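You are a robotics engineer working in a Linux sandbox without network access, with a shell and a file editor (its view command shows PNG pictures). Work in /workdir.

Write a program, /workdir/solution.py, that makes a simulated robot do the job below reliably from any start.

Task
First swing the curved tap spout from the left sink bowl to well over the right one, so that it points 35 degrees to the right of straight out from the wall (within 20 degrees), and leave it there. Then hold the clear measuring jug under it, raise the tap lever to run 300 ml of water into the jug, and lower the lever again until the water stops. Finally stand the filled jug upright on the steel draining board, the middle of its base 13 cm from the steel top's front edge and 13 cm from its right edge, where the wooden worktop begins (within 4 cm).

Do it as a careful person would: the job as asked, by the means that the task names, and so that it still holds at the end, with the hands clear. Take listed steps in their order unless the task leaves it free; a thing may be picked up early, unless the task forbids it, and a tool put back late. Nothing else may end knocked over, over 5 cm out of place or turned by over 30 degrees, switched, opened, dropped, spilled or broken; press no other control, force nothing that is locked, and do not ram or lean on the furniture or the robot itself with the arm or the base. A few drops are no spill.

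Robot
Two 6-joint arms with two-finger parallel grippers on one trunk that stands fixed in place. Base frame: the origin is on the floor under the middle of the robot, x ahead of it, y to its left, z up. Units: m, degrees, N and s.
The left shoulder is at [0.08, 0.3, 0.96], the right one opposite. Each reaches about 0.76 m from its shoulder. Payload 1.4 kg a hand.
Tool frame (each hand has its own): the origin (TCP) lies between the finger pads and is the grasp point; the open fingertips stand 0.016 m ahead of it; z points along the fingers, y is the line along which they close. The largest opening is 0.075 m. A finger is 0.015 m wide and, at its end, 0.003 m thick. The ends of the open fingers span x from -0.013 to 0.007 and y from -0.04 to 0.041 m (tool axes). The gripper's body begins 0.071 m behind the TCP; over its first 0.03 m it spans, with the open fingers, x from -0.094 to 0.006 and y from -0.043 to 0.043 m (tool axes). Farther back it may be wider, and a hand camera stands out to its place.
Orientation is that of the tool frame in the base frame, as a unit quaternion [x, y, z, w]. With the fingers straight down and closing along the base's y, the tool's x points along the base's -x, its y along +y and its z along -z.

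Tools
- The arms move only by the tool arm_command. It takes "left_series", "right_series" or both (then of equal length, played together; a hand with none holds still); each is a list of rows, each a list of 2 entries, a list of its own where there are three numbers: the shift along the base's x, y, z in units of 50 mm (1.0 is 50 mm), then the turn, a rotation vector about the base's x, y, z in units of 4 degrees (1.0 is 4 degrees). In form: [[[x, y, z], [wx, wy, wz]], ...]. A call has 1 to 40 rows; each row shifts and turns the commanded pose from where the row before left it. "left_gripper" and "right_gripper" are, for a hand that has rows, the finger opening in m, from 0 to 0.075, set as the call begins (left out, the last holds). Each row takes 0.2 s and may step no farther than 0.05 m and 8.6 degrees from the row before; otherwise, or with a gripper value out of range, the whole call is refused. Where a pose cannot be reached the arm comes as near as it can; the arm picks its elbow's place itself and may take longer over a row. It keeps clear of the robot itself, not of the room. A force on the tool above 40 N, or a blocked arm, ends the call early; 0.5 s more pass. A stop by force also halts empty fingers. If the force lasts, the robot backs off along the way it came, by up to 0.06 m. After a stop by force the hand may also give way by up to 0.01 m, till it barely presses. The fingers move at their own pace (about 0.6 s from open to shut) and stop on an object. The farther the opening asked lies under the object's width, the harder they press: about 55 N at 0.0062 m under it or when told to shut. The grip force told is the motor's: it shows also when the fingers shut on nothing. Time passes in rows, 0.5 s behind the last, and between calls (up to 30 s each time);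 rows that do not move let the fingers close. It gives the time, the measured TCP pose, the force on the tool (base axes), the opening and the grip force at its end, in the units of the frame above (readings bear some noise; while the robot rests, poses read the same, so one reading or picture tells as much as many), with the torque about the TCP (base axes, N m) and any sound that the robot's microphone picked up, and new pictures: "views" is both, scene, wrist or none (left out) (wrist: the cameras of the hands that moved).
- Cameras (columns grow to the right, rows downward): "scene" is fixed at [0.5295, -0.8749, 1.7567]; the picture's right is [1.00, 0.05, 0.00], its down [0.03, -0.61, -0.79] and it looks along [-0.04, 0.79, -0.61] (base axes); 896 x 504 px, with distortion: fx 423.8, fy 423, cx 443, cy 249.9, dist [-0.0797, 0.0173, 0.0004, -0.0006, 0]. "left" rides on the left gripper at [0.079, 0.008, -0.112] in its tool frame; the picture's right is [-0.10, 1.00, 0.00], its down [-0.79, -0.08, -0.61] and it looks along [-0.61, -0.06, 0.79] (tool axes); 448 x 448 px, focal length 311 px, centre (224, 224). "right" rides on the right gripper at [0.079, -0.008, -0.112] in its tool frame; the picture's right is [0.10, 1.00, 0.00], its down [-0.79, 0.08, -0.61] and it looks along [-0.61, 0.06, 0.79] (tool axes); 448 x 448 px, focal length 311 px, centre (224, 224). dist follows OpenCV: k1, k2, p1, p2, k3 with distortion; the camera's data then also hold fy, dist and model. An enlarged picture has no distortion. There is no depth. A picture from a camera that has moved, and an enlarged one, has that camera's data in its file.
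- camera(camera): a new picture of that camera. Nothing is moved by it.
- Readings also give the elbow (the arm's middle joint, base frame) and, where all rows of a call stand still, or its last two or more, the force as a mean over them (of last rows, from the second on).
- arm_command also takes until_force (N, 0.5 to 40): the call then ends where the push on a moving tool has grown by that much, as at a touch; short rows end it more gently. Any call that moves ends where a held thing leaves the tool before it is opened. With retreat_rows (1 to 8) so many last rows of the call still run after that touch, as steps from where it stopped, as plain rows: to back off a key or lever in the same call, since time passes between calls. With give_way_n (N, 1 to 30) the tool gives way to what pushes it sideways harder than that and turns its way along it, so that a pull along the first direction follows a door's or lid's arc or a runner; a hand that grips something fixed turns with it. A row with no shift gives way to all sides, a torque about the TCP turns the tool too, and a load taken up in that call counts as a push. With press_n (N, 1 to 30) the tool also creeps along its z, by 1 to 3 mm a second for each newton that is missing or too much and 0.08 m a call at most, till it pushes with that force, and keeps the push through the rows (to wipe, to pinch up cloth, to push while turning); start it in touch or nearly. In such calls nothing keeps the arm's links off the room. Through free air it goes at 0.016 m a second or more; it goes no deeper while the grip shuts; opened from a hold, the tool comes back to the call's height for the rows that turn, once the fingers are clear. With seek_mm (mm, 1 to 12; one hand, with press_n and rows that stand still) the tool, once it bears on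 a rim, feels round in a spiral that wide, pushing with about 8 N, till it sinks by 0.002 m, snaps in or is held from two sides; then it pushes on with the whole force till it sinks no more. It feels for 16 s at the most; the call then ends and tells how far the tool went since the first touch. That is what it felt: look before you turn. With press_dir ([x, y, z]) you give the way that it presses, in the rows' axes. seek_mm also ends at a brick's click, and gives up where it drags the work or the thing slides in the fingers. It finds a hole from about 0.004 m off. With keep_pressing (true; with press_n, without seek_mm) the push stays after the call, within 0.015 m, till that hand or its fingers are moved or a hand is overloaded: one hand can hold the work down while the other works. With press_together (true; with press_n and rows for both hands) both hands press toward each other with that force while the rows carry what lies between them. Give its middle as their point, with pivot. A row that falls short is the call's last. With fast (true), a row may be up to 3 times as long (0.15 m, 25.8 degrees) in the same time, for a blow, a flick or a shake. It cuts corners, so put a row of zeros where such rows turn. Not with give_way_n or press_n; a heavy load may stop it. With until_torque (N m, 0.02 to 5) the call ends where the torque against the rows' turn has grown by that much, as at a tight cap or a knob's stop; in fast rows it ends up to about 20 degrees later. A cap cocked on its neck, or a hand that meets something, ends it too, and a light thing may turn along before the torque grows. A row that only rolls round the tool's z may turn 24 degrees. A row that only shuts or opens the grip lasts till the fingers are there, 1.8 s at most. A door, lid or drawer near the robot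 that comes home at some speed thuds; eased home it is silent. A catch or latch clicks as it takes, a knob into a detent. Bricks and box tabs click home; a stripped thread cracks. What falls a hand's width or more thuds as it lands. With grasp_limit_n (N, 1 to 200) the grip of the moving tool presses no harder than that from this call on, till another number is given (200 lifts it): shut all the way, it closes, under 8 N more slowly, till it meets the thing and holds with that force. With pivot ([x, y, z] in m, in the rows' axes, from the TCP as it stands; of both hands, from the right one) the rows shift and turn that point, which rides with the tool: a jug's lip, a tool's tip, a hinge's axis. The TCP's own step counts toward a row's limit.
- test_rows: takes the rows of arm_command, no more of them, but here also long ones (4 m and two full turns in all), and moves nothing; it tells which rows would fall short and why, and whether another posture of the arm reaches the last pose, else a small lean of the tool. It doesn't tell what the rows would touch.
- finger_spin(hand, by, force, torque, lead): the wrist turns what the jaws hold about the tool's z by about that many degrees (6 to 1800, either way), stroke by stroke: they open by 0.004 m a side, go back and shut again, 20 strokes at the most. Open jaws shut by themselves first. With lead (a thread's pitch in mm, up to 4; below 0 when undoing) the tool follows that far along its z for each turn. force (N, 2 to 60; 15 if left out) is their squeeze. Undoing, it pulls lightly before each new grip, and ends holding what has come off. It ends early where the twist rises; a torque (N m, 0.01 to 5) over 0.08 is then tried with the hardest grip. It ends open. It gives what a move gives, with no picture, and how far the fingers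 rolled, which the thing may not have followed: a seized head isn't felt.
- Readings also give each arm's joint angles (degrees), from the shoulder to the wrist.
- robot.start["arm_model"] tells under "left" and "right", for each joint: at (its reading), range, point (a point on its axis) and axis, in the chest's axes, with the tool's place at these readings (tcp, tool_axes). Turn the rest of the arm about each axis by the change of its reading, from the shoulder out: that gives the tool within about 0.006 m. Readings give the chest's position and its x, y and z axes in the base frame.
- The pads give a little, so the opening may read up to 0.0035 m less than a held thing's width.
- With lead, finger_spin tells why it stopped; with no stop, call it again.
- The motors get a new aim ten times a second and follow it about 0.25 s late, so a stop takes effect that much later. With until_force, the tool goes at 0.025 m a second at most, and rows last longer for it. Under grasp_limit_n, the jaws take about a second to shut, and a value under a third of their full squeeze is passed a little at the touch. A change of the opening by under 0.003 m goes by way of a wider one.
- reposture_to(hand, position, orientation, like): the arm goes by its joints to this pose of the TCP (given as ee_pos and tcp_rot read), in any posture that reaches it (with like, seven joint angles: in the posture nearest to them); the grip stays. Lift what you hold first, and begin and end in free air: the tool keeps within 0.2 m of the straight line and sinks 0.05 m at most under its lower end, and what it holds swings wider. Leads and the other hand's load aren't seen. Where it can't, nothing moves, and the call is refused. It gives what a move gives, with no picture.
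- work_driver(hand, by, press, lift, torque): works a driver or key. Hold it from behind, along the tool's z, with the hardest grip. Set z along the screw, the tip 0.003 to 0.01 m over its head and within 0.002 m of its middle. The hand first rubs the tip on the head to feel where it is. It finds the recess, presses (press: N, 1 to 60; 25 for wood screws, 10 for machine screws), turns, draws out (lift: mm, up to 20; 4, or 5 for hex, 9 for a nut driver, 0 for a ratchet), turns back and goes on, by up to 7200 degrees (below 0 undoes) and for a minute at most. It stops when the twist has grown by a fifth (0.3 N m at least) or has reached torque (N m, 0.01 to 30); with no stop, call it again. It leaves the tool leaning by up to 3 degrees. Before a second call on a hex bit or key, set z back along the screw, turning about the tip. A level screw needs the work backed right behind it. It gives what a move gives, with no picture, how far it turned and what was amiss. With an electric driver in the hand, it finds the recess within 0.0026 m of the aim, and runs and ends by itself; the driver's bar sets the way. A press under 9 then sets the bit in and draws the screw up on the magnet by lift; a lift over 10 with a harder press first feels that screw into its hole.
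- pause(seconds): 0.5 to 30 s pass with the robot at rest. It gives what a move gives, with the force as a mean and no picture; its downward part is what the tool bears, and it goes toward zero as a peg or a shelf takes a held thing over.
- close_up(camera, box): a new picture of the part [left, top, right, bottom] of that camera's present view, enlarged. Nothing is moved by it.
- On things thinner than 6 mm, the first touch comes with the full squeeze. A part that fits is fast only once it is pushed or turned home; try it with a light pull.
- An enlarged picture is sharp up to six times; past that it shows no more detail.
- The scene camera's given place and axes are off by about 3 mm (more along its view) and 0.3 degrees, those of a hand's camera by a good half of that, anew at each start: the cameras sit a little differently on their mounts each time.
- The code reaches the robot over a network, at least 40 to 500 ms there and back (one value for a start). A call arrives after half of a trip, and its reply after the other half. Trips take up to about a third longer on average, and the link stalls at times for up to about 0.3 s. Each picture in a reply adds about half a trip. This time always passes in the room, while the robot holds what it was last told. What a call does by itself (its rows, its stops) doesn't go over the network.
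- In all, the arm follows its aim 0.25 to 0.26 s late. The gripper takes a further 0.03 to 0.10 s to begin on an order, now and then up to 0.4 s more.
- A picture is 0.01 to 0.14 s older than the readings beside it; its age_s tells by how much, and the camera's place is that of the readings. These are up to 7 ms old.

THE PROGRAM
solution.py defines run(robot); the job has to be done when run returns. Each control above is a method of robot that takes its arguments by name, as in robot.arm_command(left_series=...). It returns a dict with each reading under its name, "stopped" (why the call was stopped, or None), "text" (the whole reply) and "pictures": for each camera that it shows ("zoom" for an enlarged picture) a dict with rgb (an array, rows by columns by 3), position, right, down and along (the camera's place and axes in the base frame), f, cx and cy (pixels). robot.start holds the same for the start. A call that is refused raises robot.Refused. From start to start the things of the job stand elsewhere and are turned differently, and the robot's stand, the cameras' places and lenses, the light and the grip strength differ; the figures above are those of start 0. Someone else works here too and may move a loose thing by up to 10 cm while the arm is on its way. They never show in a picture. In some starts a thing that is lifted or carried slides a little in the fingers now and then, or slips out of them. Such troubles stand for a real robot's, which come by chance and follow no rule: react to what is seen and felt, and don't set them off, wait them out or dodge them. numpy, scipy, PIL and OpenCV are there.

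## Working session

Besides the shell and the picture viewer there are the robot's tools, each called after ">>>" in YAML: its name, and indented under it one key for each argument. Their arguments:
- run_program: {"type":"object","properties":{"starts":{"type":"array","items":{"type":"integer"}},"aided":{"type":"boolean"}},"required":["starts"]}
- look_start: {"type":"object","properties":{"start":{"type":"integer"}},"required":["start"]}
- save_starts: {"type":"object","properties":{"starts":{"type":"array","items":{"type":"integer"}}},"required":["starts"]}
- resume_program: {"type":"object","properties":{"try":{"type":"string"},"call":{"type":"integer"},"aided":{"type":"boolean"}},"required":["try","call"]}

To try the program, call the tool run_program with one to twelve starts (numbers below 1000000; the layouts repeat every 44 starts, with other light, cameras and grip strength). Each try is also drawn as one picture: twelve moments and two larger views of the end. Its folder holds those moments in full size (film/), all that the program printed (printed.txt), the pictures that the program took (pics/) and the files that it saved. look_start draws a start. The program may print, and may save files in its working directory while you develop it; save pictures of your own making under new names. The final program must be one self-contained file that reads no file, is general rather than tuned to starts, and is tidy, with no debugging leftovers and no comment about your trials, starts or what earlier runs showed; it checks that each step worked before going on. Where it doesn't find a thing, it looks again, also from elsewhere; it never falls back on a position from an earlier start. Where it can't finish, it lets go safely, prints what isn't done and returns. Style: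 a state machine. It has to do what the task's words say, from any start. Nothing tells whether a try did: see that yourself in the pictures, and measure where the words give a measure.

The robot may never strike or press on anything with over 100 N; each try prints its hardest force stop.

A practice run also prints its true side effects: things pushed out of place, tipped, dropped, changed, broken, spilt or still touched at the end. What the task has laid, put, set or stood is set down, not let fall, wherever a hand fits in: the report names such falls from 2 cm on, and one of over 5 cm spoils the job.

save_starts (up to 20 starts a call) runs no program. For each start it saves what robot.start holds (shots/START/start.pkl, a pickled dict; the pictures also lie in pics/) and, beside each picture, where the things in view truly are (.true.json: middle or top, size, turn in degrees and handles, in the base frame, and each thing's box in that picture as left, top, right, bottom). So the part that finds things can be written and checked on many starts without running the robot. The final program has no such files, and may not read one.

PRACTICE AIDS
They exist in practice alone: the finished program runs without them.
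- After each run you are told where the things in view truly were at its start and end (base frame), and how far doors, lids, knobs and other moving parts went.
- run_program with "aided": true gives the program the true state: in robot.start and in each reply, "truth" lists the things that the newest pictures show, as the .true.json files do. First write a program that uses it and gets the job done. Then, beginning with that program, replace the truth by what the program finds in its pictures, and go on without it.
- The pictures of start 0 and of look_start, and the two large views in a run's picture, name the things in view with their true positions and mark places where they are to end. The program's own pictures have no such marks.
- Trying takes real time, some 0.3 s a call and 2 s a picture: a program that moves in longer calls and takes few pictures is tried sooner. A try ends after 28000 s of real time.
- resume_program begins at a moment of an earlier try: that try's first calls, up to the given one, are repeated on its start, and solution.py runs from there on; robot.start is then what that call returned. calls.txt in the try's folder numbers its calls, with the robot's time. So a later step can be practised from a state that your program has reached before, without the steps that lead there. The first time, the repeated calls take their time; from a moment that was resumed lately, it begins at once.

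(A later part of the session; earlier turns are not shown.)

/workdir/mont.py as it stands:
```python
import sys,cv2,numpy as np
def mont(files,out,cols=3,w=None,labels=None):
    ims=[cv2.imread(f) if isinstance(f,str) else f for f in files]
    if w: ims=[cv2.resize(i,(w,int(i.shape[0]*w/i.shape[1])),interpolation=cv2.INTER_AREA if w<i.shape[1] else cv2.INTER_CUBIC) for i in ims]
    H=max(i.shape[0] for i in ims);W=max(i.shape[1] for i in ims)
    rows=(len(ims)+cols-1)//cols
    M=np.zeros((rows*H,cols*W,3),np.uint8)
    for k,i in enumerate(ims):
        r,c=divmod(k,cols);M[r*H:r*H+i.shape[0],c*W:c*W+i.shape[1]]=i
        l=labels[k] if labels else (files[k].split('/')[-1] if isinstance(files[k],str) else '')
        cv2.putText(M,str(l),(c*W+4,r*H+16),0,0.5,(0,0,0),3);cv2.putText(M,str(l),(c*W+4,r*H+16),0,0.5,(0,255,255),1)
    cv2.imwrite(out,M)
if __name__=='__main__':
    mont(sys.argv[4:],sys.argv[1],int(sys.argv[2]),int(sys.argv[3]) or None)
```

```bash
cd /workdir && cat src/30_vision.py
```

```text
# ---------------------------------------------------------------- fitting outlines to pictures

SUB = 5  # points on each piece of an outline


class View:
    """A picture with its camera (axes: right, down, along); pixel centres lie at whole numbers."""

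    def __init__(self, picture, correction):
        axes = np.c_[picture["right"], picture["down"], picture["along"]]
        self.camera = correction @ Pose(np.array(picture["position"], float), Rotation.from_matrix(axes).as_matrix())
        self.focal = np.array([picture["f"], picture.get("fy", picture["f"])])
        self.centre = np.array([picture["cx"], picture["cy"]]) - 0.5
        self.distortion = picture.get("dist")
        self.tone = cv2.GaussianBlur(np.sqrt(picture["rgb"].astype(np.float32) + 8), (0, 0), 0.6)
        self.size = np.array(self.tone.shape[1::-1])
        self.hidden = np.zeros(self.tone.shape[:2], np.uint8)

    def pixels(self, points):
        seen = (points - self.camera.p) @ self.camera.R
        flat = seen[..., :2] / np.maximum(seen[..., 2:], 1e-3)
        if self.distortion is not None:
            k1, k2, p1, p2, k3 = self.distortion
            r = np.minimum((flat * flat).sum(-1, keepdims=True), 2.0)
            flat = flat * (1 + r * (k1 + r * (k2 + r * k3)) + 2 * (flat @ [p2, p1])[..., None]) + r * [p2, p1]
        return flat * self.focal + self.centre

    def shows(self, pixels):
        inside = np.all((pixels >= 1) & (pixels <= self.size - 2), -1)
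        return inside & (sample(self.hidden, pixels, cv2.INTER_NEAREST) == 0)

    def near(self, pieces, margin):
        """Which pieces lie in the picture or within a margin (pixels) of it."""
        middle = self.pixels(pieces[:, SUB // 2])
        return np.all((middle > -margin) & (middle < self.size + margin), 1)

    def box(self, points):
        """A square part of the picture that holds the points, as far as they are in it."""
        pixels = np.clip(self.pixels(points), 0, self.size)
        side = int(np.clip(np.ptp(pixels, axis=0).max(), 75, self.size.min()))
        corner = np.clip((pixels.min(0) + pixels.max(0) - side) / 2, 0, self.size - side).astype(int)
        return [*corner.tolist(), *(corner + side).tolist()]

    def hide(self, corners):
        hull = cv2.convexHull(self.pixels(corners).astype(np.int32))
        cv2.fillConvexPoly(self.hidden, hull, 1)
        cv2.polylines(self.hidden, [hull], True, 1, int(self.focal[0] / 45))


def sample(image, pixels, method=cv2.INTER_LINEAR):
    return cv2.remap(image, np.ascontiguousarray(pixels, np.float32), None, method, borderMode=cv2.BORDER_REPLICATE)


def split(line, count):
    """Cuts a polyline into that many pieces of SUB points each."""
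    line = np.asarray(line, float)
    along = np.r_[0, np.cumsum(np.linalg.norm(np.diff(line, axis=0), axis=1))]
    at = (np.arange(count * SUB) + 0.5) / (count * SUB) * along[-1]
    return np.stack([np.interp(at, along, line[:, k]) for k in range(3)], -1).reshape(count, SUB, 3)


def normals(pieces):
    along = np.gradient(pieces, axis=-2)
    along /= np.linalg.norm(along, axis=-1, keepdims=True) + 1e-9
    return along[..., ::-1] * [-1, 1]


def edge_profiles(view, pieces, reach, sigma):
    """The strength of edges and thin lines across each piece, from -reach to reach pixels; zero where hidden."""
    steps = np.arange(-reach - 4, reach + 5)
    at = pieces[:, :, None] + steps[:, None] * normals(pieces)[:, :, None]
    tone = sample(view.tone, at.reshape(-1, len(steps), 2)).reshape(len(pieces), SUB, len(steps), 3).mean(1)
    tone -= tone.mean(1, keepdims=True)
    slope, curve = (gaussian_filter1d(tone, sigma, axis=1, order=order, truncate=5) for order in (1, 2))
    edge = np.sqrt((slope**2 + 1.5 * (sigma * curve) ** 2).mean(-1))
    seen = view.shows(at[:, SUB // 2])
    if not seen.any():
        return np.zeros((len(pieces), 2 * reach + 1))
    edge /= edge + 2.5 * np.percentile(edge[seen], 30) + gaussian_filter1d(edge, 4 * sigma, axis=1) + 1e-6
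    return np.where(seen, edge - np.median(edge[seen]), 0)[:, 4:-4]


def fit(view, outline_at, start, spread, reaches, expected=None, sigma=1.0, tries=800):
    """The parameters x at which the pieces outline_at(x) lie best on the picture's edges, and how well they do.

    They are expected within about spread of expected. Each round takes the pieces' shifts as linear in x
    and narrows a random search from its reach (pixels) down to a fraction of a pixel."""
    random = np.random.default_rng(0)
    x, spread, middle = np.array(start, float), np.array(spread, float), SUB // 2
    expected = x if expected is None else np.array(expected, float)
    for reach in reaches:
        pieces = outline_at(x)
        across = normals(pieces)[:, middle]
        moved = np.stack([outline_at(x + change) - pieces for change in np.diag(spread / 100)])
        shift = 100 * (moved[:, :, middle] * across).sum(-1)
        edges = edge_profiles(view, pieces, reach, sigma)
        seen = edges.any(1) & (np.abs(shift).max(0) < 1000)
        if seen.sum() < 8:
            return x, 0.0
        edges, shift = edges[seen], shift[:, seen]
        stiffness, rows = shift @ shift.T * len(x) / len(edges), np.arange(len(edges)) * (2 * reach + 2)
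        best = np.zeros((1, len(x)))
        for width in np.geomspace(0.7 * reach, 0.25, 12):
            table = edges
            if width > 1.5:
                table = gaussian_filter1d(maximum_filter1d(edges, 2 * int(width / 3) + 1), width / 6 + 0.3)
            table = np.c_[table, table[:, -1]]
            table[:, [0, -2, -1]] = np.median(table)
            jump = np.linalg.cholesky(np.linalg.inv(np.eye(len(x)) + stiffness / width**2))
            parents = best[random.integers(len(best), size=tries)]
            trial = np.r_[best, parents + random.standard_normal(parents.shape) @ jump.T]
            part, whole = np.modf(np.clip(trial @ shift + reach, 0, 2 * reach))
            index = whole.astype(int) + rows
            gain = (table.flat[index] * (1 - part) + table.flat[index + 1] * part).sum(1)
            order = np.argsort(0.125 * ((trial + (x - expected) / spread) ** 2).sum(1) - gain)
            best = trial[order[:max(3, int(tries / 25 * min(1, width / 3)))]]
        x = x + best[0] * spread
    pieces = outline_at(x)
    shown = view.shows(pieces)[:, middle].sum()
    return x, edge_profiles(view, pieces, 12, sigma)[:, 12].sum() / max(shown, 0.25 * len(pieces))


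def agreement(view, candidates, blur):
    """How well each candidate's pieces (given by their two ends) run along the edges that lie near them."""
    gx, gy = (cv2.Sobel(view.tone, cv2.CV_32F, dx, 1 - dx) for dx in (1, 0))
    field = np.dstack([(gx * gx - gy * gy).sum(-1), (2 * gx * gy).sum(-1), (gx * gx + gy * gy).sum(-1)])
    field = cv2.GaussianBlur(field, (0, 0), 1.0)
    energy = field[..., 2]
    scale = energy + 4 * np.percentile(energy, 30) + 0.5 * cv2.GaussianBlur(energy, (0, 0), 5) + 1e-6
    field = cv2.GaussianBlur(field[..., :2] * ((view.hidden == 0) / scale)[..., None], (0, 0), blur)
    scores = []
    for some in np.array_split(candidates, len(candidates) // 500 + 1):
        ends = view.pixels(some)
        along, middles = ends[..., 1, :] - ends[..., 0, :], ends.mean(-2)
        dx, dy = along[..., 0], along[..., 1]
        found = sample(field, middles) * (view.shows(middles) / (dx * dx + dy * dy + 1e-9))[..., None]
        scores.append((found[..., 0] * (dy * dy - dx * dx) - found[..., 1] * 2 * dx * dy).mean(-1))
    return np.concatenate(scores)


def search(view, pieces, about, spread, seed=0, tries=3000):
    """A coarse shift and turn (6 numbers, within about spread) that lays the pieces along the picture's edges."""
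    random = np.random.default_rng(seed)
    ends = random.permutation(pieces[view.near(pieces, 40)])[:160, [0, -1]].reshape(-1, 3) - about
    best = np.zeros((1, 6))
    for width, blur in (1.2, 9.0), (0.5, 6.0), (0.2, 4.0), (0.08, 2.5), (0.04, 1.5):
        trial = best[random.integers(len(best), size=tries)] + width * random.standard_normal((tries, 6))
        turns = Rotation.from_rotvec(np.radians(trial[:, 3:] * spread[3:])).as_matrix()
        moved = ends @ turns.transpose(0, 2, 1) + about + trial[:, None, :3] * spread[:3]
        score = agreement(view, moved.reshape(tries, -1, 2, 3), blur)
        best = trial[np.argsort(0.005 * score.max() * (trial**2).sum(1) - score)[:tries // 100]]
    return best[0] * spread


def fit_shape(view, shape, place, start, spread, reaches, expected=None):
    """The parameters x at which shape(eye), put at the pose place(x), lies best on the edges, and how well it does."""
    def pieces_at(x):
        pose = place(x)
        return pose.place(shape(pose.inverse().place(view.camera.p)))

    keep = view.near(pieces_at(np.array(start, float)), 20)
    if keep.sum() < 8:
        return start, 0.0
    return fit(view, lambda x: view.pixels(pieces_at(x)[keep]), start, spread, reaches, expected)


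def fit_rigid(view, shape, pose, about, spread, reaches=(8, 4), start=np.zeros(6)):
    """The pose near the given one that fits the shape best, and the quality. It turns about a point of the shape."""
    x, quality = fit_shape(view, shape, lambda x: pose @ nudge(x, about), start, spread, reaches, np.zeros(6))
    return pose @ nudge(x, about), quality


def nudge(x, about):
    """The motion that turns by x[3:6] about a point and shifts by x[:3]."""
    return Pose(x[:3], np.eye(3)).turned(x[3:6], about + x[:3])


# ---------------------------------------------------------------- shapes of the things

def tube(centre, u, w, eye, taper=0.0):
    """The two outlines, seen from the eye, of a tube along centre whose cross-sections have the half axes u and w."""
    u, w, sight = np.broadcast_to(u, centre.shape), np.broadcast_to(w, centre.shape), eye - centre
    axis = np.cross(u, w)
    axis = axis / np.linalg.norm(axis, axis=1, keepdims=True)
    a, b = (sight * u).sum(1) / (u * u).sum(1), (sight * w).sum(1) / (w * w).sum(1)
    width = 1 + taper * (sight * axis).sum(1) / np.linalg.norm(u, axis=1)
    facing, half = np.arctan2(b, a), np.arccos(np.clip(width / np.hypot(a, b), -1, 1))
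    return [centre + np.cos(at)[:, None] * u + np.sin(at)[:, None] * w for at in (facing + half, facing - half)]


def ring(radius, z, first=0.0, last=360.0):
    at = np.radians(np.linspace(first, last, 73))
    return np.c_[radius * np.cos(at), radius * np.sin(at), 0 * at + z]


def rounded_box(x0, x1, y0, y1, radius, z):
    x0, x1, y0, y1 = x0 + radius, x1 - radius, y0 + radius, y1 - radius
    corners = [(x1, y1), (x0, y1), (x0, y0), (x1, y0)]
    line = np.concatenate([ring(radius, z, 90 * k, 90 * k + 90) + [x, y, 0] for k, (x, y) in enumerate(corners)])
    return np.r_[line, line[:1]]


# The sink unit, in its own frame: the base's axes, with the origin on the floor under the tap.
AHEAD, LEFT = np.eye(3)[:2]
BOARD_Z = 0.897
STEEL_FRONT, STEEL_RIGHT = -0.485, -0.678
SPOUT_REACH = 0.149
LEVER_PIVOT = np.array([0.0, 0.0585, 0.96])
COUNTER = np.concatenate([
    split(rounded_box(-0.3585, 0.0326, -0.3325, -0.0155, 0.089, BOARD_Z), 40),
    split(rounded_box(-0.3623, 0.0223, 0.0198, 0.345, 0.089, BOARD_Z), 40),
    split([[-0.474, -1.0, 0.9], [-0.474, 0.7, 0.9]], 40),
    split([[0.1584, -1.0, 0.9017], [0.1584, 0.7, 0.9017]], 40),
    split([[-0.47, -0.6804, 0.9], [0.14, -0.6804, 0.9]], 20)])
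WALL = np.concatenate([
    *(split([[0.16, y, 0.92], [0.16, y, 1.5]], 14) for y in 0.1311 * np.arange(-8, 6) - 0.0202),
    split([[0.1572, -0.68, 1.1866], [0.1572, 0.7, 1.1866]], 50),
    split([[0.1568, -1.0, 1.531], [0.1568, 0.7, 1.531]], 30)])


def spout_shape(eye, angle):
    """The swan neck, swung that many degrees to the right."""
    out, bend = -heading(angle), np.radians(np.r_[0, np.linspace(0, 180, 19), 180])
    across = np.outer(np.sin(bend), UP) - np.outer(np.cos(bend), out)
    centre = SPOUT_REACH / 2 * (out + across) + 1.1754 * UP
    centre[[0, -1], 2] = 1.0, 1.1524
    facing = azimuth_of(eye - SPOUT_REACH * out)
    mouth = ring(0.0106, 1.1524, facing - 80, facing + 80) + SPOUT_REACH * out
    lines = tube(centre, 0.0106 * across, 0.0106 * np.cross(UP, out), eye)
    return np.concatenate([*(split(line, 28) for line in lines), split(mouth, 3)])


def mixer_shape(eye):
    """The tap's body, its side barrel and the shut lever."""
    facing, rising = azimuth_of(eye), azimuth_of((eye - LEVER_PIVOT)[[0, 2]])
    body = tube(np.outer([0.91, 0.99], UP), 0.0204 * AHEAD, 0.0204 * LEFT, eye)
    barrel = tube(np.outer([0.025, 0.0763], LEFT) + 0.96 * UP, 0.0185 * UP, 0.0185 * AHEAD, eye)
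    lever = tube(np.outer([0.025, 0.0756], UP) + LEVER_PIVOT, 0.0038 * AHEAD, 0.0038 * LEFT, eye)
    seams = [ring(0.0185, y, rising - 75, rising + 75)[:, [0, 2, 1]] + 0.96 * UP for y in (0.0515, 0.0763)]
    top = ring(0.0204, 0.99, facing - 80, facing + 80)
    return np.concatenate([split(line, 4) for line in (*body, *barrel, *lever, *seams, top)])


def kitchen_shape(eye):
    riser = tube(np.outer([1.0, 1.17], UP), 0.0106 * AHEAD, 0.0106 * LEFT, eye)
    return np.concatenate([COUNTER, WALL, mixer_shape(eye), *(split(line, 10) for line in riser)])


# The jug, in its own frame: the origin in the middle of its base, x toward the handle.
JUG_HEIGHT, JUG_RADIUS, JUG_TAPER = 0.1445, 0.0505, 0.0625
JUG_FLOOR, JUG_WALL = 0.0047, 0.0018
MARKS = np.array([0.0216, 0.0376, 0.0532, 0.068, 0.082, 0.0957, 0.1087, 0.121])  # one for each 125 ml
HANDLE_MIDDLE = np.array([0.096, 0.0, 0.097])
HANDLE_BEND = ring(0.0172, 0, 0, 90)[:, [0, 2, 1]] + [0.0798, 0, 0.1157]
HANDLE_LINE = split([[0.0937, 0, 0.0423], *HANDLE_BEND, [0.06, 0, 0.132]], 14)
RIM = ring(1.0, 0.0) * (0.0595 + 0.0122 * np.exp(-((np.linspace(-180, 180, 73) / 17) ** 2)))[:, None] + JUG_HEIGHT * UP
LIP = split(RIM[30:43], 8)
JUG_BOUNDS = np.r_[ring(0.06, -0.01), ring(0.11, 0.04), ring(0.11, 0.15)]
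SCALE = np.concatenate([split(ring(JUG_RADIUS + JUG_TAPER * z, z, -113, -95 if k % 2 else -102), 1)
                        for k, z in enumerate(MARKS)])


def wall_shape(eye):
    heights = np.linspace(0.008, 0.135, 8)[:, None]
    radii = JUG_RADIUS + JUG_TAPER * heights
    return np.concatenate([split(line, 14) for line in tube(heights * UP, radii * AHEAD, radii * LEFT, eye, JUG_TAPER)])


def handle_shape(eye):
    """An oval bar that leaves the wall under the rim, bends down and ends free in a round tip."""
    centre, half_axes = HANDLE_LINE.reshape(-1, 3), np.array([0.006, 0.011, 0.0114])
    across = np.cross(LEFT, np.gradient(centre, axis=0))
    across /= np.linalg.norm(across, axis=1, keepdims=True)
    sight = (eye - centre[0]) / half_axes
    sideways, arc = np.cross(sight, UP), np.linspace(0, np.pi, 19)
    axes = [axis / np.linalg.norm(axis) for axis in (sideways, np.cross(sight, sideways))]
    tip = centre[0] + np.c_[np.cos(arc), np.sin(arc)] @ axes * half_axes
    lines = tube(centre, half_axes[0] * across, half_axes[1] * LEFT, eye)
    return np.concatenate([*(line.reshape(-1, SUB, 3) for line in lines), split(tip, 6)])


def beaker_shape(eye, volume, rim=ring(0.0595, JUG_HEIGHT)):
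    """The standing jug without its handle: with the water's edge or, if empty, the ring on which it stands."""
    level, facing = level_of(volume), azimuth_of(eye)
    inside = ring(JUG_RADIUS - JUG_WALL + JUG_TAPER * level, level) if volume else ring(0.04, 0.0)
    base = ring(0.0507, 0.0026, facing - 90, facing + 90) if volume else ring(0.0507, 0.0026)
    return np.r_[split(rim, 48), split(base, 24), split(inside, 32), wall_shape(eye)]


def jug_shape(eye, volume):
    return np.r_[beaker_shape(eye, volume, RIM), handle_shape(eye), SCALE]


def held_shape(eye, wet):
    """The jug as the hand that holds it sees it. Water hides the far side of the base and fills the floor's corner."""
    floor = ring(0.049 if wet else 0.048, 0.0059, -75, 75)
    base = split(ring(0.0507, 0.0026, -75, 75), 16) if wet else split(ring(0.0507, 0.0026), 36)
    return np.r_[base, split(floor, 16), split(RIM[18:55], 24), wall_shape(eye), handle_shape(eye), SCALE]


def water_edges(levels, ups):
    """The edges, as pairs of points, of water at those levels on the jug's axis; ups are given in the jug's frame."""
    out, levels = ring(1.0, 0.0)[::2], levels[:, None]
    slope = -ups @ out.T / ups[:, 2:]
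    radius = (JUG_RADIUS - JUG_WALL + JUG_TAPER * levels) / (1 - JUG_TAPER * slope)
    edge = out * radius[..., None] + (levels + slope * radius)[..., None] * UP
    return np.stack([edge[:, :-1], edge[:, 1:]], 2)


def level_of(volume):
    return np.interp(volume, 125.0 * np.arange(len(MARKS) + 1), np.r_[JUG_FLOOR, MARKS])


# ---------------------------------------------------------------- finding the things

NO_CHANGE = Pose(np.zeros(3), np.eye(3))


def best_of(findings):
    return max(findings, key=lambda finding: finding[1])


def grid(xs, ys, zs):
    return np.stack(np.meshgrid(xs, ys, zs), -1).reshape(-1, 3)


def find_sink(view):
    """The pose of the sink unit as the scene camera sees it, and the quality of the fit."""
    places = grid(np.arange(0.55, 1.0, 0.01), np.arange(-0.6, 0.7, 0.01), 0.0)
    score = agreement(view, COUNTER[::2, [0, -1]] + places[:, None, None], 1.5)
    warmth = np.clip(5 * (view.tone[..., 0] - view.tone[..., 2]) / view.tone.mean(-1), 0, 1)
    for wooden, ys in (1, np.linspace(-0.76, -0.7, 4)), (-1, np.linspace(-0.66, -0.52, 4)):
        patch = grid(np.linspace(-0.42, 0.1, 6), ys, 0.9)
        score += 0.3 * wooden * sample(warmth, view.pixels(patch + places[:, None])).mean(-1)
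    spread = np.array([0.015, 0.015, 0.003, 0.25, 0.25, 0.25])
    sink = upright(places[np.argmax(score)], 0)
    return fit_rigid(view, lambda eye: np.r_[COUNTER, WALL], sink, view.camera.p - sink.p, spread, (10, 4, 3))


def find_kitchen(view, hand, shift, turn, searches):
    """Where a hand's camera sees the kitchen, and the quality. The hand may be off by about shift and turn."""
    spread, pieces = np.repeat([shift, turn], 3), kitchen_shape(view.camera.p)
    starts = [np.zeros(6), *(search(view, pieces, hand, spread, seed) for seed in range(searches))]
    return best_of(fit_rigid(view, kitchen_shape, NO_CHANGE, hand, spread, (12, 4), start) for start in starts)


def find_spout(view):
    """The spout's angle and the quality of the fit."""
    eye, angles = view.camera.p, np.arange(-70.0, 71.0)
    score = agreement(view, np.array([spout_shape(eye, angle)[:, [0, -1]] for angle in angles]), 2.5)
    x, quality = fit(view, lambda x: view.pixels(spout_shape(eye, x[3]) + x[:3]),
                     [0, 0, 0, angles[np.argmax(score)]], [0.001, 0.001, 0.001, 2.0], (12, 6))
    return x[3], quality


def fit_seat(view, gripped, seat, volume):
    """How the jug has moved from the pose at which it was to be gripped, and the quality of the fit.

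    The pads keep the handle in their plane, where it can slide and tip; it can also turn a little about itself."""
    def place(x):
        return gripped @ nudge(x, HANDLE_MIDDLE)

    def shape(eye):
        return held_shape(eye, volume > 0)

    def fit_near(start):
        spread = np.array([0.0015, 0.0005, 0.002, 0.4, 1.2, 1.5])
        return fit_shape(view, shape, place, start, spread, (14, 5), start * [1, 0, 1, 0, 1, 0.5])

    slides, outlines = [], []
    for tip in np.arange(-20, 5, 1.5):
        tipped = seat + [0.0003 * tip, 0, 0, 0, tip, 0]
        jug = place(tipped)
        outline = shape(jug.inverse().place(view.camera.p))[:, [0, -1]]
        if volume:
            outline = np.r_[outline, water_edges(level_of([volume]), jug.R[2:])[0]]
        for shift in grid((-0.002, 0, 0.002), 0, np.arange(-0.026, 0.007, 0.0015)):
            slides.append(tipped + np.r_[shift, 0, 0, 0])
            outlines.append(jug.place(outline) + gripped.R @ shift)
    slides, score = np.array(slides), agreement(view, np.array(outlines), 0.007 * view.focal[0])
    fits = [fit_near(seat)]
    for _ in range(8):
        start = slides[np.argmax(score)]
        score[(np.abs(slides - start) < [1, 1, 0.004, 1, 4, 1]).all(1)] = -1
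        slid, quality = fit_near(start)
        fits.append((slid, quality - 0.01))
    return best_of(fits)


def find_volume(view, jug, least, most):
    """The water (ml) in a held jug, sought between least and most, and how clearly its surface shows."""
    best, blur = np.array([(least + most) / 2, 0.0, 0.0]), 2.5  # the volume and the surface's two slopes
    coarse = np.arange(least, most, 4.0) - best[0], np.linspace(-0.05, 0.05, 7)
    fine = np.arange(-6, 7), np.linspace(-0.016, 0.016, 9)
    for volumes, slopes in coarse, fine:
        trials = best + grid(volumes, slopes, slopes)
        edges = jug.place(water_edges(level_of(trials[:, 0]), jug.R[2] + trials[:, [1, 2, 0]] * [1, 1, 0]))
        near, far = agreement(view, edges[:, np.r_[:8, 28:36]], blur), agreement(view, edges[:, 10:26], 1.3 * blur)
        from_above = view.camera.p[2] > edges[..., 2].mean((1, 2))
        clearness = np.where(from_above, 0.5 * (near + far), near)
        pick = np.argmax(clearness - 15 * (trials[:, 1:] ** 2).sum(1))
        best, blur = trials[pick], 1.0
    return best[0], clearness[pick]


def fit_standing(view, shape, volume, jug, reaches):
    play = np.array([0.004, 0.004, 0.0015, 0.5, 0.5, 2.0])
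    return fit_rigid(view, lambda eye: shape(eye, volume), jug, 0 * UP, play, reaches)


def find_beaker(view, xs, ys, volume):
    """Where in that area the jug most likely stands, whichever way it is turned."""
    places = grid(np.arange(*xs, 0.005), np.arange(*ys, 0.005), BOARD_Z)
    starts = [np.array([np.mean(xs), np.mean(ys), BOARD_Z])]
    eye = view.camera.p - starts[0]
    outlines = beaker_shape(eye, volume)[::2, [0, -1]] + places[:, None, None]
    score = agreement(view, outlines, 0.003 * view.focal[0] / np.linalg.norm(eye))
    for _ in range(3):
        starts.append(places[np.argmax(score)])
        score[np.linalg.norm(places - starts[-1], axis=1) < 0.015] = -1
    return best_of(fit_standing(view, beaker_shape, volume, upright(start, 0), (14,)) for start in starts)[0]


def find_jug(view, beaker, last_seen, volume):
    """The pose of the jug, which stands about where the beaker does or as it was last seen, and the quality."""
    beaker, _ = fit_standing(view, beaker_shape, volume, beaker, (20, 8))
    jugs = [beaker @ upright(0 * UP, azimuth) for azimuth in range(360)]
    eyes = [jug.inverse().place(view.camera.p) for jug in jugs]
    turned = [jug.place(np.r_[handle_shape(eye), LIP, SCALE][:, [0, -1]]) for jug, eye in zip(jugs, eyes)]
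    score = agreement(view, np.array(turned), 2.0)
    peaks = np.argsort(-score * (score == maximum_filter1d(score, 15, mode="wrap")))[:4]
    starts = [jugs[azimuth] for azimuth in {*peaks, round(azimuth_of(last_seen.R[:, 0])) % 360}]
    fits = [fit_standing(view, jug_shape, volume, jug, (8, 4)) for jug in starts]
    unmoved, quality = fit_standing(view, jug_shape, volume, last_seen, (16, 5))
    return best_of([*fits, (unmoved, quality + 0.01)])
```

```bash
cd /workdir && cat t65.py t66.py t68.py t69.py dev/rawview.py seats.py t44.py; cat dev/wrapper.py dev/harness.py dev/faults.py
```

```text
import sys; sys.path.insert(0,'dev')
from tools import *
from t44 import true_seat
import re
S=np.array([1e3,1e3,1e3,1,1,1])
def fs(view,gripped,seat,volume,n=8):
    place=lambda x:gripped@nudge(x,HANDLE_MIDDLE); shape=lambda e:held_shape(e,volume>0)
    def fit_near(start): return fit_shape(view, shape, place, start, np.array([0.0015, 0.0005, 0.002, 0.4, 1.2, 1.5]), (14, 5), start * [1, 0, 1, 0, 1, 0.5])
    slides, outlines = [], []
    for tip in np.arange(-20, 5, 1.5):
        tipped = seat + [0.0003 * tip, 0, 0, 0, tip, 0]; jug = place(tipped)
        outline = shape(jug.inverse().place(view.camera.p))[:, [0, -1]]
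        if volume: outline = np.r_[outline, water_edges(level_of([volume]), jug.R[2:])[0]]
        for shift in grid((-.002,0,.002), 0, np.arange(-0.026, 0.007, .0015)):
            slides.append(tipped + np.r_[shift, 0, 0, 0]); outlines.append(jug.place(outline) + gripped.R @ shift)
    slides, score = np.array(slides), agreement(view, np.array(outlines), .007 * view.focal[0]); fits=[fit_near(seat)]
    for _ in range(n):
        start = slides[np.argmax(score)]
        score[(np.abs(slides - start) < [1, 1, 0.004, 1, 4, 1]).all(1)] = -1
        x,q=fit_near(start); fits.append((x,q-.01))
    return fits
def one(run):
    out=[]; L=open(f'runs/{run}/log.txt').read()
    for k in kept(run):
        if k['held'] is not None and not k['zoom'] and k['cam']=='right' and 'measuring jug' in k['truth']:
            vol=k['volume']
            if 'see_water' in k['tag']:
                m=re.search(r"expected (\S+)",L[L.index(f"#{k['n']} "):]); vol=float(m[1]) if m else vol
            a=arm_of(k); v=a.view(); t=time.process_time(); F=fs(v,a.pose@HANDLE_GRIP.inverse(),k['seat'],vol)
            out.append(dict(run=run,n=k['n'],tag=k['tag'].split('/')[0],vol=vol,F=F,true=true_seat(k),seat=k['seat'],t=time.process_time()-t))
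    return out
runs=[r for r in sorted(os.listdir('runs')) if any(r.startswith(a) for a in sys.argv[1:])]
R=sum(Pool(2).map(one,runs),[]); pickle.dump(R,open('dev/k65.pkl','wb'))
for d in R:
    (a,qa),(b,qb)=best_of(d['F'][:4]),best_of(d['F'])
    if abs((a-b)*S@[0,0,1,0,2,0])>3 or abs(a-b)[2]>.003 or qb<.11: print(d['run'],d['n'],d['tag'][:6],round(d['vol']),f'{qa:.2f}',(a*S)[[2,4]].round(),f'{qb:.2f}',(b*S)[[2,4]].round(),'true',d['true'][[2,4]].round(),'had',(d['seat']*S)[[2,4]].round())
print(len(R),np.mean([d['t'] for d in R]))
import sys,glob,cv2,numpy as np,os
r=sys.argv[1]; ims=[]
for n in sys.argv[2:]:
    f=glob.glob(f'runs/{r}/pics/{int(n):03d}_*.png')[0]
    im=cv2.resize(cv2.imread(f),(320,320),interpolation=cv2.INTER_AREA); im=(255*(im/255)**.7).astype(np.uint8); cv2.putText(im,n,(3,315),0,.5,(0,255,255),1); ims.append(im)
while len(ims)%4: ims.append(0*ims[0])
cv2.imwrite('v/a.png',np.vstack([np.hstack(ims[i:i+4]) for i in range(0,len(ims),4)]))
import sys; sys.path.insert(0,'dev')
from rawview import *
S=np.array([1e3,1e3,1e3,1,1,1]); ims=[]
for run,ns in ('052_start254',(53,56,59,60)),('052_start252',(75,78,79,82)),('052_start256',(77,80,83,84,87,104,112,(127,95),(132,225),(136,300),(139,300),(150,300),(153,300))):
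    seat=np.array([-.0045,0,-.002,0,0,0])
    for n in ns:
        n,vol=n if isinstance(n,tuple) else (n,0)
        if n==104: seat=np.array([-.0045,0,-.002,0,0,0])
        pic,v,hand=raw(run,n); g=hand@HANDLE_GRIP.inverse(); x,q=fit_seat(v,g,seat,vol); print(run,n,round(q,2),(x*S).round())
        if q>.1: seat=x
        if n in (59,78,82,83,87,136):
            im=draw(pic,outline(v,lambda e:held_shape(e,vol>0),g@nudge(x,HANDLE_MIDDLE)),gain=2.2); cv2.putText(im,str(n),(3,325),0,.5,(0,255,255),1); ims.append(im[:330])
cv2.imwrite('v/a.png',np.vstack([np.hstack(ims[i:i+3]) for i in (0,3)]))
import sys; sys.path.insert(0,'dev')
from rawview import *
from t44 import true_seat
S=np.array([1e3,1e3,1e3,1,1,1]); ims=[]; D=[]
for run,ns in ('055_start252',(61,64,68,71)),('055_start256',(62,65)):
    for k in kept(run):
        if k['n'] in ns: a=arm_of(k); D.append((run,k['n'],k['pic'],a.view(),a.pose@HANDLE_GRIP.inverse(),true_seat(k)))
for n in 63,71:
    pic,v,hand=raw('052_start254',n,.021); D.append(('254',n,pic,v,hand@HANDLE_GRIP.inverse(),np.array([-10,0,-15,0,-50,0.])))
def one(d):
    run,n,pic,v,g,t=d; r=np.random.default_rng(0)
    F=[fit_shape(v,lambda e:held_shape(e,False),lambda x:g@nudge(x,HANDLE_MIDDLE),st,np.array([0.003,0.001,0.003,2,2,2]),(20,8,4)) for st in (t+r.standard_normal((25,6))*[4,0,4,1,3,1])/S]
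    return best_of(F)
for d,(x,q) in zip(D,Pool(2).map(one,D)):
    run,n,pic,v,g,t=d; print(run,n,round(q,2),(x*S).round(),'true',t.round())
    if n in(61,65,63): ims.append(draw(pic,outline(v,lambda e:held_shape(e,False),g@nudge(x,HANDLE_MIDDLE)),gain=2)[:330])
cv2.imwrite('v/a.png',np.hstack(ims))
from tools import *
import json
def raw(run,n,gap=.0187):
    """view in a frame where the tool is at its read pose"""
    f=glob.glob(f'/workdir/runs/{run}/pics/{int(n):03d}_*.png')[0]; pic=json.load(open(f[:-3]+'json')); pic['rgb']=cv2.imread(f)[...,::-1]
    v=View(pic,NO_CHANGE)
    s=pickle.load(open('/workdir/shots/0/start.pkl','rb')); c=View(s['pictures']['right'],NO_CHANGE).camera
    T=Pose(np.array(s['right_ee_pos']),Rotation.from_quat(s['right_tcp_rot']).as_matrix())
    hand=v.camera@c.inverse()@T
    for side in 1,-1: v.hide(hand.place((FINGER+[0,gap/2,0])*[1,side,1]))
    v.hide(hand.place(GRIPPER_FACE)); return pic,v,hand
# seat history per run: z/tip at each look
import re,sys,glob
for f in sorted(sum((glob.glob(f'runs/{a}*/log.txt') for a in sys.argv[1:]),[])):
    o=[]; tag=''; last=None; big=False
    for l in open(f):
        m=re.match(r'#(\d+) (?:t=\S+ )?(\S+)',l)
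        if m: tag=m[2][:4]; zoom='close_up' in l
        m=re.search(r'> seat (\S+) \[([^]]*)\]',l)
        if m and not zoom:
            x=list(map(float,m[2].split())); s=x[2]+2*x[4]
            if last is None or abs(s-last)>5 or float(m[1])<.11 or tag=='take': o.append(f"{tag} {x[2]:.0f}/{x[4]:.0f}"+(f'(q{m[1]})' if float(m[1])<.11 else ''))
            big|=s<-15; last=s
    if big: print(f[5:-8],' '.join(o))
# true seat of the held jug over time (tilt assumed away from handle)
import sys; sys.path.insert(0,'dev')
from tools import *
def true_seat(k):
    a=arm_of(k,'right'); j=k['truth']['measuring jug']; G=a.pose@HANDLE_GRIP.inverse(); best=None
    for sg in 1,-1:
        R=rotation(j['yaw']*UP)@rotation([0,-sg*j['tilt'],0]); c=np.array(j['centre'])-tap_of(k)
        J=Pose(c-R@[0.0135,0,0.0722],R); off=G.inverse()@J
        s=np.r_[1000*(off.place(HANDLE_MIDDLE)-HANDLE_MIDDLE),turn_between(NO_CHANGE,off)]
        if best is None or (j['tilt']<5 and abs(s[4]-k['seat'][4])<abs(best[4]-k['seat'][4])): best=s
    return best
if __name__=='__main__':
  for run in sys.argv[1:]:
    print(run)
    for k in kept(run):
        if k['held'] is not None and k['cam']=='right' and not k['zoom'] and 'measuring jug' in k['truth']:
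            print(k['n'],k['tag'][:22].ljust(22),'true',true_seat(k).round(),'had',(k['seat']*[1e3,1e3,1e3,1,1,1]).round(),k['read']['right_finger_gap'],k['truth']['measuring jug']['tilt'])
import sys; sys.path.insert(0,'/workdir/dev')
from harness import run
import os; os.environ['OMP_NUM_THREADS']='1'; os.environ['OPENBLAS_NUM_THREADS']='1'
import sys,pickle,time,traceback
sys.path.insert(0,'/workdir')
import numpy as np, job
from job import *
cv2.setNumThreads(1); np.set_printoptions(suppress=True,linewidth=200)
def where(depth=2):
    fr=sys._getframe(depth); names=[]
    while fr and fr.f_code.co_name!='run':
        if fr.f_code.co_name not in('call','follow','trace','move','<lambda>','<module>','<genexpr>','wrapped'): names.append(fr.f_code.co_name)
        fr=fr.f_back
    return '/'.join(names[::-1])
class Proxy:
    """logs every call; hides the truth from the program"""
    limit=420
    def __init__(s,robot):
        s.r=robot; s.start=robot.start; s.Refused=robot.Refused; s.f=open('log.txt','w'); s.n=0; s.truth={}; s.job=None; s.kept=[]; s.note(robot.start); s.t0=time.time(); s.read={}
    def log(s,*a): print(*a,file=s.f,flush=True)
    def note(s,r):
        for t in r.get('truth',[]) or []: s.truth[t['name']]=t
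    def tr(s):
        T=s.truth
        if 'measuring jug' not in T or 'tap spout' not in T: return ''
        j=T['measuring jug']; o=np.array(T['tap spout']['pivot']); p=np.array(j['centre'])-o-0.0135*heading(j['yaw'])
        return f"TRUE jug {p[:2].round(3)} yaw {j.get('yaw')} tilt {j.get('tilt')} foot {j.get('foot_top_z',[0])[0]} "+' '.join(f"{k[4:]} {v.get('now')}" for k,v in T.items() if k.startswith('tap'))
    def __getattr__(s,name):
        def call(**k):
            if s.n>s.limit or time.time()-s.t0>2400: s.log('HARNESS LIMIT'); raise SystemExit('harness limit')
            try: r=getattr(s.r,name)(**k)
            except s.Refused as e: s.log('REFUSED',name,e); raise
            s.n+=1; s.note(r); tag=where(); J=s.job
            if 'left_ee_pos' in r: s.read={a:b for a,b in r.items() if a.startswith(('left_','right_'))}
            if name=='arm_command':
                for h in('left','right'):
                    if h+'_series' in k:
                        arm=[a for a in(J.tap_arm,J.jug_arm) if a.side==h][0]; aim=chain(arm.told)[0].shifted(MOUNT[h])
                        for sh,tu in k[h+'_series']: aim=Pose(aim.p+0.05*np.array(sh),rotation(4*np.array(tu))@aim.R)
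                        P=Pose(np.array(r[h+'_ee_pos']),Rotation.from_quat(r[h+'_tcp_rot']).as_matrix()); K=arm.pose_at(joints_for(P.shifted(-MOUNT[h])))
                        extra={a:b for a,b in r.items() if not a.startswith(('left_','right_','chest')) and 'allow a turn' not in a and a not in('text','pictures','truth','t','stopped','stops so far')}
                        s.log(f"#{s.n} t={r['t']:.1f} {tag} {h[0]} at={np.round(K.p,3)} err={np.round((P.p-aim.p)*1000).astype(int)} dq={np.round(joints_for(P.shifted(-MOUNT[h]))-joints_for(aim.shifted(-MOUNT[h])),1)[1:5]} F={r[h+'_wrist_force']} gap={r[h+'_finger_gap']}",r['stopped'] or '',extra or '')
            else:
                s.log(f"#{s.n} {tag} {name}",s.tr() if 'pictures' in r and r['pictures'] else '')
                for cam,pic in (r.get('pictures') or {}).items():
                    pic=dict(pic); pic['png']=cv2.imencode('.png',pic.pop('rgb'))[1]
                    st={a.side:(a.mount,a.offsets) for a in(getattr(J,'tap_arm',None),getattr(J,'jug_arm',None)) if a}
                    s.kept.append(dict(tag=tag,cam=k.get('camera'),zoom=cam=='zoom',pic=pic,truth=dict(s.truth),read=s.read,n=s.n,arms=st,held=J.held if J.seat is not None else None,seat=J.seat,jug=getattr(J,'jug',None),volume=getattr(J,'volume',None),to_sink=getattr(J,'to_sink',None)))
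            return r
        return call
def run(robot,cls=Job):
    p=Proxy(robot); j=p.job=cls(p); j.note=lambda *a:p.log('     >',*a)
    try: j.run()
    except Exception: p.log(traceback.format_exc()); print(traceback.format_exc()[-300:])
    finally: pickle.dump(p.kept,open('kept.pkl','wb')); p.log('real',round(time.time()-p.t0),'cpu',round(time.process_time()))
# practice only: opens the fingers on purpose, to exercise the recovery paths
from harness import *
import harness,re
MODES={2:'A',7:'B',3:'C',8:'D',14:'E',18:'F',5:'-'}
class Faulty(Job):
    done=False
    def drop(s,back):
        arm=s.jug_arm; s.done=True; s.note('FAULT',s.mode)
        arm.set_grip(0.04); s.link.call('pause',seconds=0.6)
        if back: arm.glide(arm.aim.shifted(0.07*UP-0.04*heading(azimuth_of(arm.pose.R[:,2]))))
        arm.set_grip(0.0); s.link.call('camera',camera='scene')
        raise Stopped(arm)
    def carry(s,jug,step=0.02,within=None,via=None):
        super().carry(jug,step,within,via); caller=sys._getframe(1).f_code.co_name
        if s.done: return
        if s.mode in 'AB' and caller=='take_jug': s.drop(s.mode=='A')
        if s.mode in 'DF' and caller=='stand_jug': s.drop(s.mode=='F')
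        if s.mode=='E' and caller=='hold_under_spout': s.drop(False)
    def turn_jug(s):
        arm=s.jug_arm; move=arm.move
        def faulty(pose_at,step,**o):
            if pose_at.__name__=='lifted' and s.mode=='C' and not s.done:
                move(lambda t:pose_at(t/2),step); s.drop(False)
            move(pose_at,step,**o)
        arm.move=faulty
        try: return Job.turn_jug(s)
        finally: del arm.move
def run(robot):
    import json
    c=[t['centre'] for t in robot.start['truth'] if t['name']=='measuring jug'][0]
    def centre(n):
        T=json.load(open(f'/workdir/shots/{n}/pics/000_scene.true.json')); T=T if isinstance(T,list) else T['things']
        return np.array([t['centre'] for t in T if t['name']=='measuring jug'][0])
    Faulty.mode=MODES[min(MODES,key=lambda n:np.linalg.norm(centre(n)-c))]; print('fault',Faulty.mode); harness.run(robot,Faulty)
```

```bash
cd /workdir && cat dev/tools.py | head -60; time python3 t69.py; python3 t44.py 055_start252 055_start256
```

```text
import os; os.environ['OMP_NUM_THREADS']='1'; os.environ['OPENBLAS_NUM_THREADS']='1'
import sys; sys.path.insert(0,'/workdir')
from job import *
from mont import mont
import pickle,glob,time
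from multiprocessing import Pool
cv2.setNumThreads(1)
np.set_printoptions(suppress=True,linewidth=200)
def draw(pic,uv=None,im=None,col=(0,0,255),gain=1,r=1.0):
    if im is None:
        im=np.ascontiguousarray(pic['rgb'][...,::-1])
        if gain!=1: im=np.clip((im.astype(float)-np.median(im))*gain+120,0,255).astype(np.uint8)
    if uv is not None:
      for p in (uv[:,SUB//2] if uv.ndim==3 else uv):
        if np.all(np.abs(p)<5000): cv2.circle(im,(int(round(p[0]*16)),int(round(p[1]*16))),int(16*r),col,-1,cv2.LINE_AA,4)
    return im
def kept(run):
    K=pickle.load(open(f'/workdir/runs/{run}/kept.pkl','rb'))
    for k in K:
        if 'png' in k['pic']: k['pic']['rgb']=cv2.imdecode(k['pic'].pop('png'),1)
    return K
def arm_of(k,side=None):
    side=side or k['cam']; a=Arm(Fake(k),side,np.zeros(3)); a.mount,a.offsets=k['arms'][side]; return a
class Fake:
    def __init__(s,k): s.set(k); s.arms=[]
    def set(s,k): s.readings=k['read']; s.pic=k['pic']
    def call(s,*a,**k): return {'pictures':{'left':s.pic,'right':s.pic,'zoom':s.pic}}
def tap_of(k): return np.array(k['truth']['tap spout']['pivot'])*[1,1,0]
def jug_of(k):
    j=k['truth']['measuring jug']; return upright(np.array([*j['centre'][:2],0.897])-0.0135*heading(j['yaw'])-tap_of(k),j['yaw'])
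def outline(v,shape,P): return v.pixels(P.place(shape(P.inverse().place(v.camera.p))))
055_start252 61 0.14 [ -8.   1.  -9.  -0. -39.  -0.] true [-10.   1.  -9.  -1. -40.  -1.]
055_start252 64 0.19 [ -6.  -0. -10.   0. -40.  -0.] true [ -8.  -1.  -5.   4. -42.   2.]
055_start252 68 0.24 [ -6.  -0. -10.   1. -40.  -0.] true [ -9.  -2.  -6.   9. -42.   3.]
055_start252 71 0.23 [-10.  -0. -13.  -0. -31.   1.] true [-12.  -2. -10.   4. -33.   2.]
055_start256 62 0.13 [-12.   6.  -7.   0. -36.  -0.] true [ -6.   4. -11.  -1. -35.  -4.]
055_start256 65 0.24 [ -9.  -0. -13.   2. -34.  -3.] true [-10.  -3.  -9.   2. -36.  -2.]
254 63 0.23 [ -2.  -1. -12.  -2. -53.   0.] true [-10.   0. -15.   0. -50.   0.]
254 71 0.23 [ -8.  -1. -11.  -2. -50.   1.] true [-10.   0. -15.   0. -50.   0.]
055_start252
57 take_jug/see_held_jug/ true [-1. -2.  3.  0. -0. -0.] had [-4.  0.  2.  0. -0.  0.] 0.0181 0
59 hold_under_spout/see_h true [-0. -1. -2.  0.  2. -1.] had [-4.  0. -1. -0.  1. -0.] 0.0181 1
61 hold_under_spout/see_h true [-10.   1.  -9.  -1. -40.  -1.] had [-3.  0. -1.  0.  1. -1.] 0.0199 41
62 stand_jug/see_held_jug true [ -9.   0.  -7.  -2. -40.  -1.] had [-3.  0. -1.  0.  1. -1.] 0.0199 41
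64 stand_jug/see_held_jug true [ -8.  -1.  -5.   4. -42.   2.] had [-3.  0. -1.  0.  1. -1.] 0.0201 40
68 hold_under_spout/see_h true [ -9.  -2.  -6.   9. -42.   3.] had [-3.  0. -1.  0.  1. -1.] 0.0201 33
69 stand_jug/see_held_jug true [ -9.  -3.  -7.   9. -42.   3.] had [-3.  0. -1.  0.  1. -1.] 0.0201 33
71 stand_jug/see_held_jug true [-12.  -2. -10.   4. -33.   2.] had [-3.  0. -1.  0.  1. -1.] 0.0201 32
92 take_jug/see_held_jug/ true [-3. -1.  1.  0. -0.  0.] had [-4.  0.  0.  0. -0.  0.] 0.018 0
95 hold_under_spout/see_h true [-3. -3.  0. -1. -0. -0.] had [-3.  0. -4.  0.  2.  0.] 0.018 3
97 hold_under_spout/see_h true [-6.  1.  1. -3. -4. -0.] had [-2.  0. -3.  0.  1. -0.] 0.018 10
102 hold_under_spout/see_h true [-2. -5. -7.  0.  0. -0.] had [-3.  0. -4.  0. -1.  0.] 0.018 2
116 fill/see_water/view    true [-4. -3. -0.  0. -3. -0.] had [-4.  0. -3.  0. -2. -0.] 0.0183 2
120 fill/see_water/view    true [-4. -4. -1.  0. -3. -0.] had [-4.  1. -4. -0. -2.  0.] 0.0184 4
124 fill/see_water/view    true [-4. -3. -1.  0. -3. -0.] had [-4.  1. -4. -0. -2.  0.] 0.0184 5
131 leave_lever/see_water/ true [-4. -3. -1.  0. -4. -0.] had [-4.  0. -4. -0. -2.  0.] 0.0184 6
134 stand_jug/see_held_jug true [-4. -3. -1.  0. -4. -0.] had [-4.  0. -4. -0. -2.  0.] 0.0184 6
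136 stand_jug/see_held_jug true [-4.  1.  2. -3. -3.  0.] had [-4.  0. -3. -0. -2. -0.] 0.0184 17
055_start256
58 take_jug/see_held_jug/ true [-6.  4. -0. -0. -0.  0.] had [-4.  0. -1.  0. -0.  0.] 0.0181 0
60 hold_under_spout/see_h true [-5.  3. -5. -0.  2.  1.] had [-7.  1. -4. -0.  1.  0.] 0.0181 1
62 hold_under_spout/see_h true [ -6.   4. -11.  -1. -35.  -4.] had [-7.  0. -4.  0.  2. -0.] 0.02 36
63 stand_jug/see_held_jug true [ -8.   2. -10.  -1. -35.  -4.] had [-7.  0. -4.  0.  2. -0.] 0.02 36
65 stand_jug/see_held_jug true [-10.  -3.  -9.   2. -36.  -2.] had [-7.  0. -4.  0.  2. -0.] 0.02 36
85 take_jug/see_held_jug/ true [-7.  2.  1. -0. -0.  1.] had [-4.  0.  1.  0. -0.  0.] 0.0181 0
87 hold_under_spout/see_h true [-6.  2. -2. -1.  2.  2.] had [-6.  0. -2. -0.  1.  1.] 0.0181 1
89 hold_under_spout/see_h true [-4.  4. -3.  0.  2.  1.] had [-6.  0. -3. -0.  2.  1.] 0.0181 1
92 hold_under_spout/see_h true [-5. -0. -6.  0.  2.  2.] had [-7. -0. -3. -0.  2.  1.] 0.0181 1
105 fill/see_water/view    true [-7.  0. -1.  0.  0.  1.] had [-8.  0. -3. -0.  1.  1.] 0.0182 2
109 fill/see_water/view    true [-8.  1. -1.  0. -1.  1.] had [-8.  1. -3. -0.  1.  1.] 0.0183 5
113 fill/see_water/view    true [-7.  1. -1.  0. -1.  1.] had [-9.  1. -3.  0.  0.  1.] 0.0183 7
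120 leave_lever/see_water/ true [-8.  1. -0.  0. -2.  1.] had [-8.  1. -3. -0. -0.  1.] 0.0183 8
123 stand_jug/see_held_jug true [-8.  0. -1.  0. -2.  1.] had [-9.  1. -3. -0. -1.  1.] 0.0183 8
125 stand_jug/see_held_jug true [-8. -1.  2.  0. -2.  2.] had [-9.  1. -2. -0. -1.  1.] 0.0183 11
real	0m7.491s
user	0m12.989s
sys	0m0.227s
```

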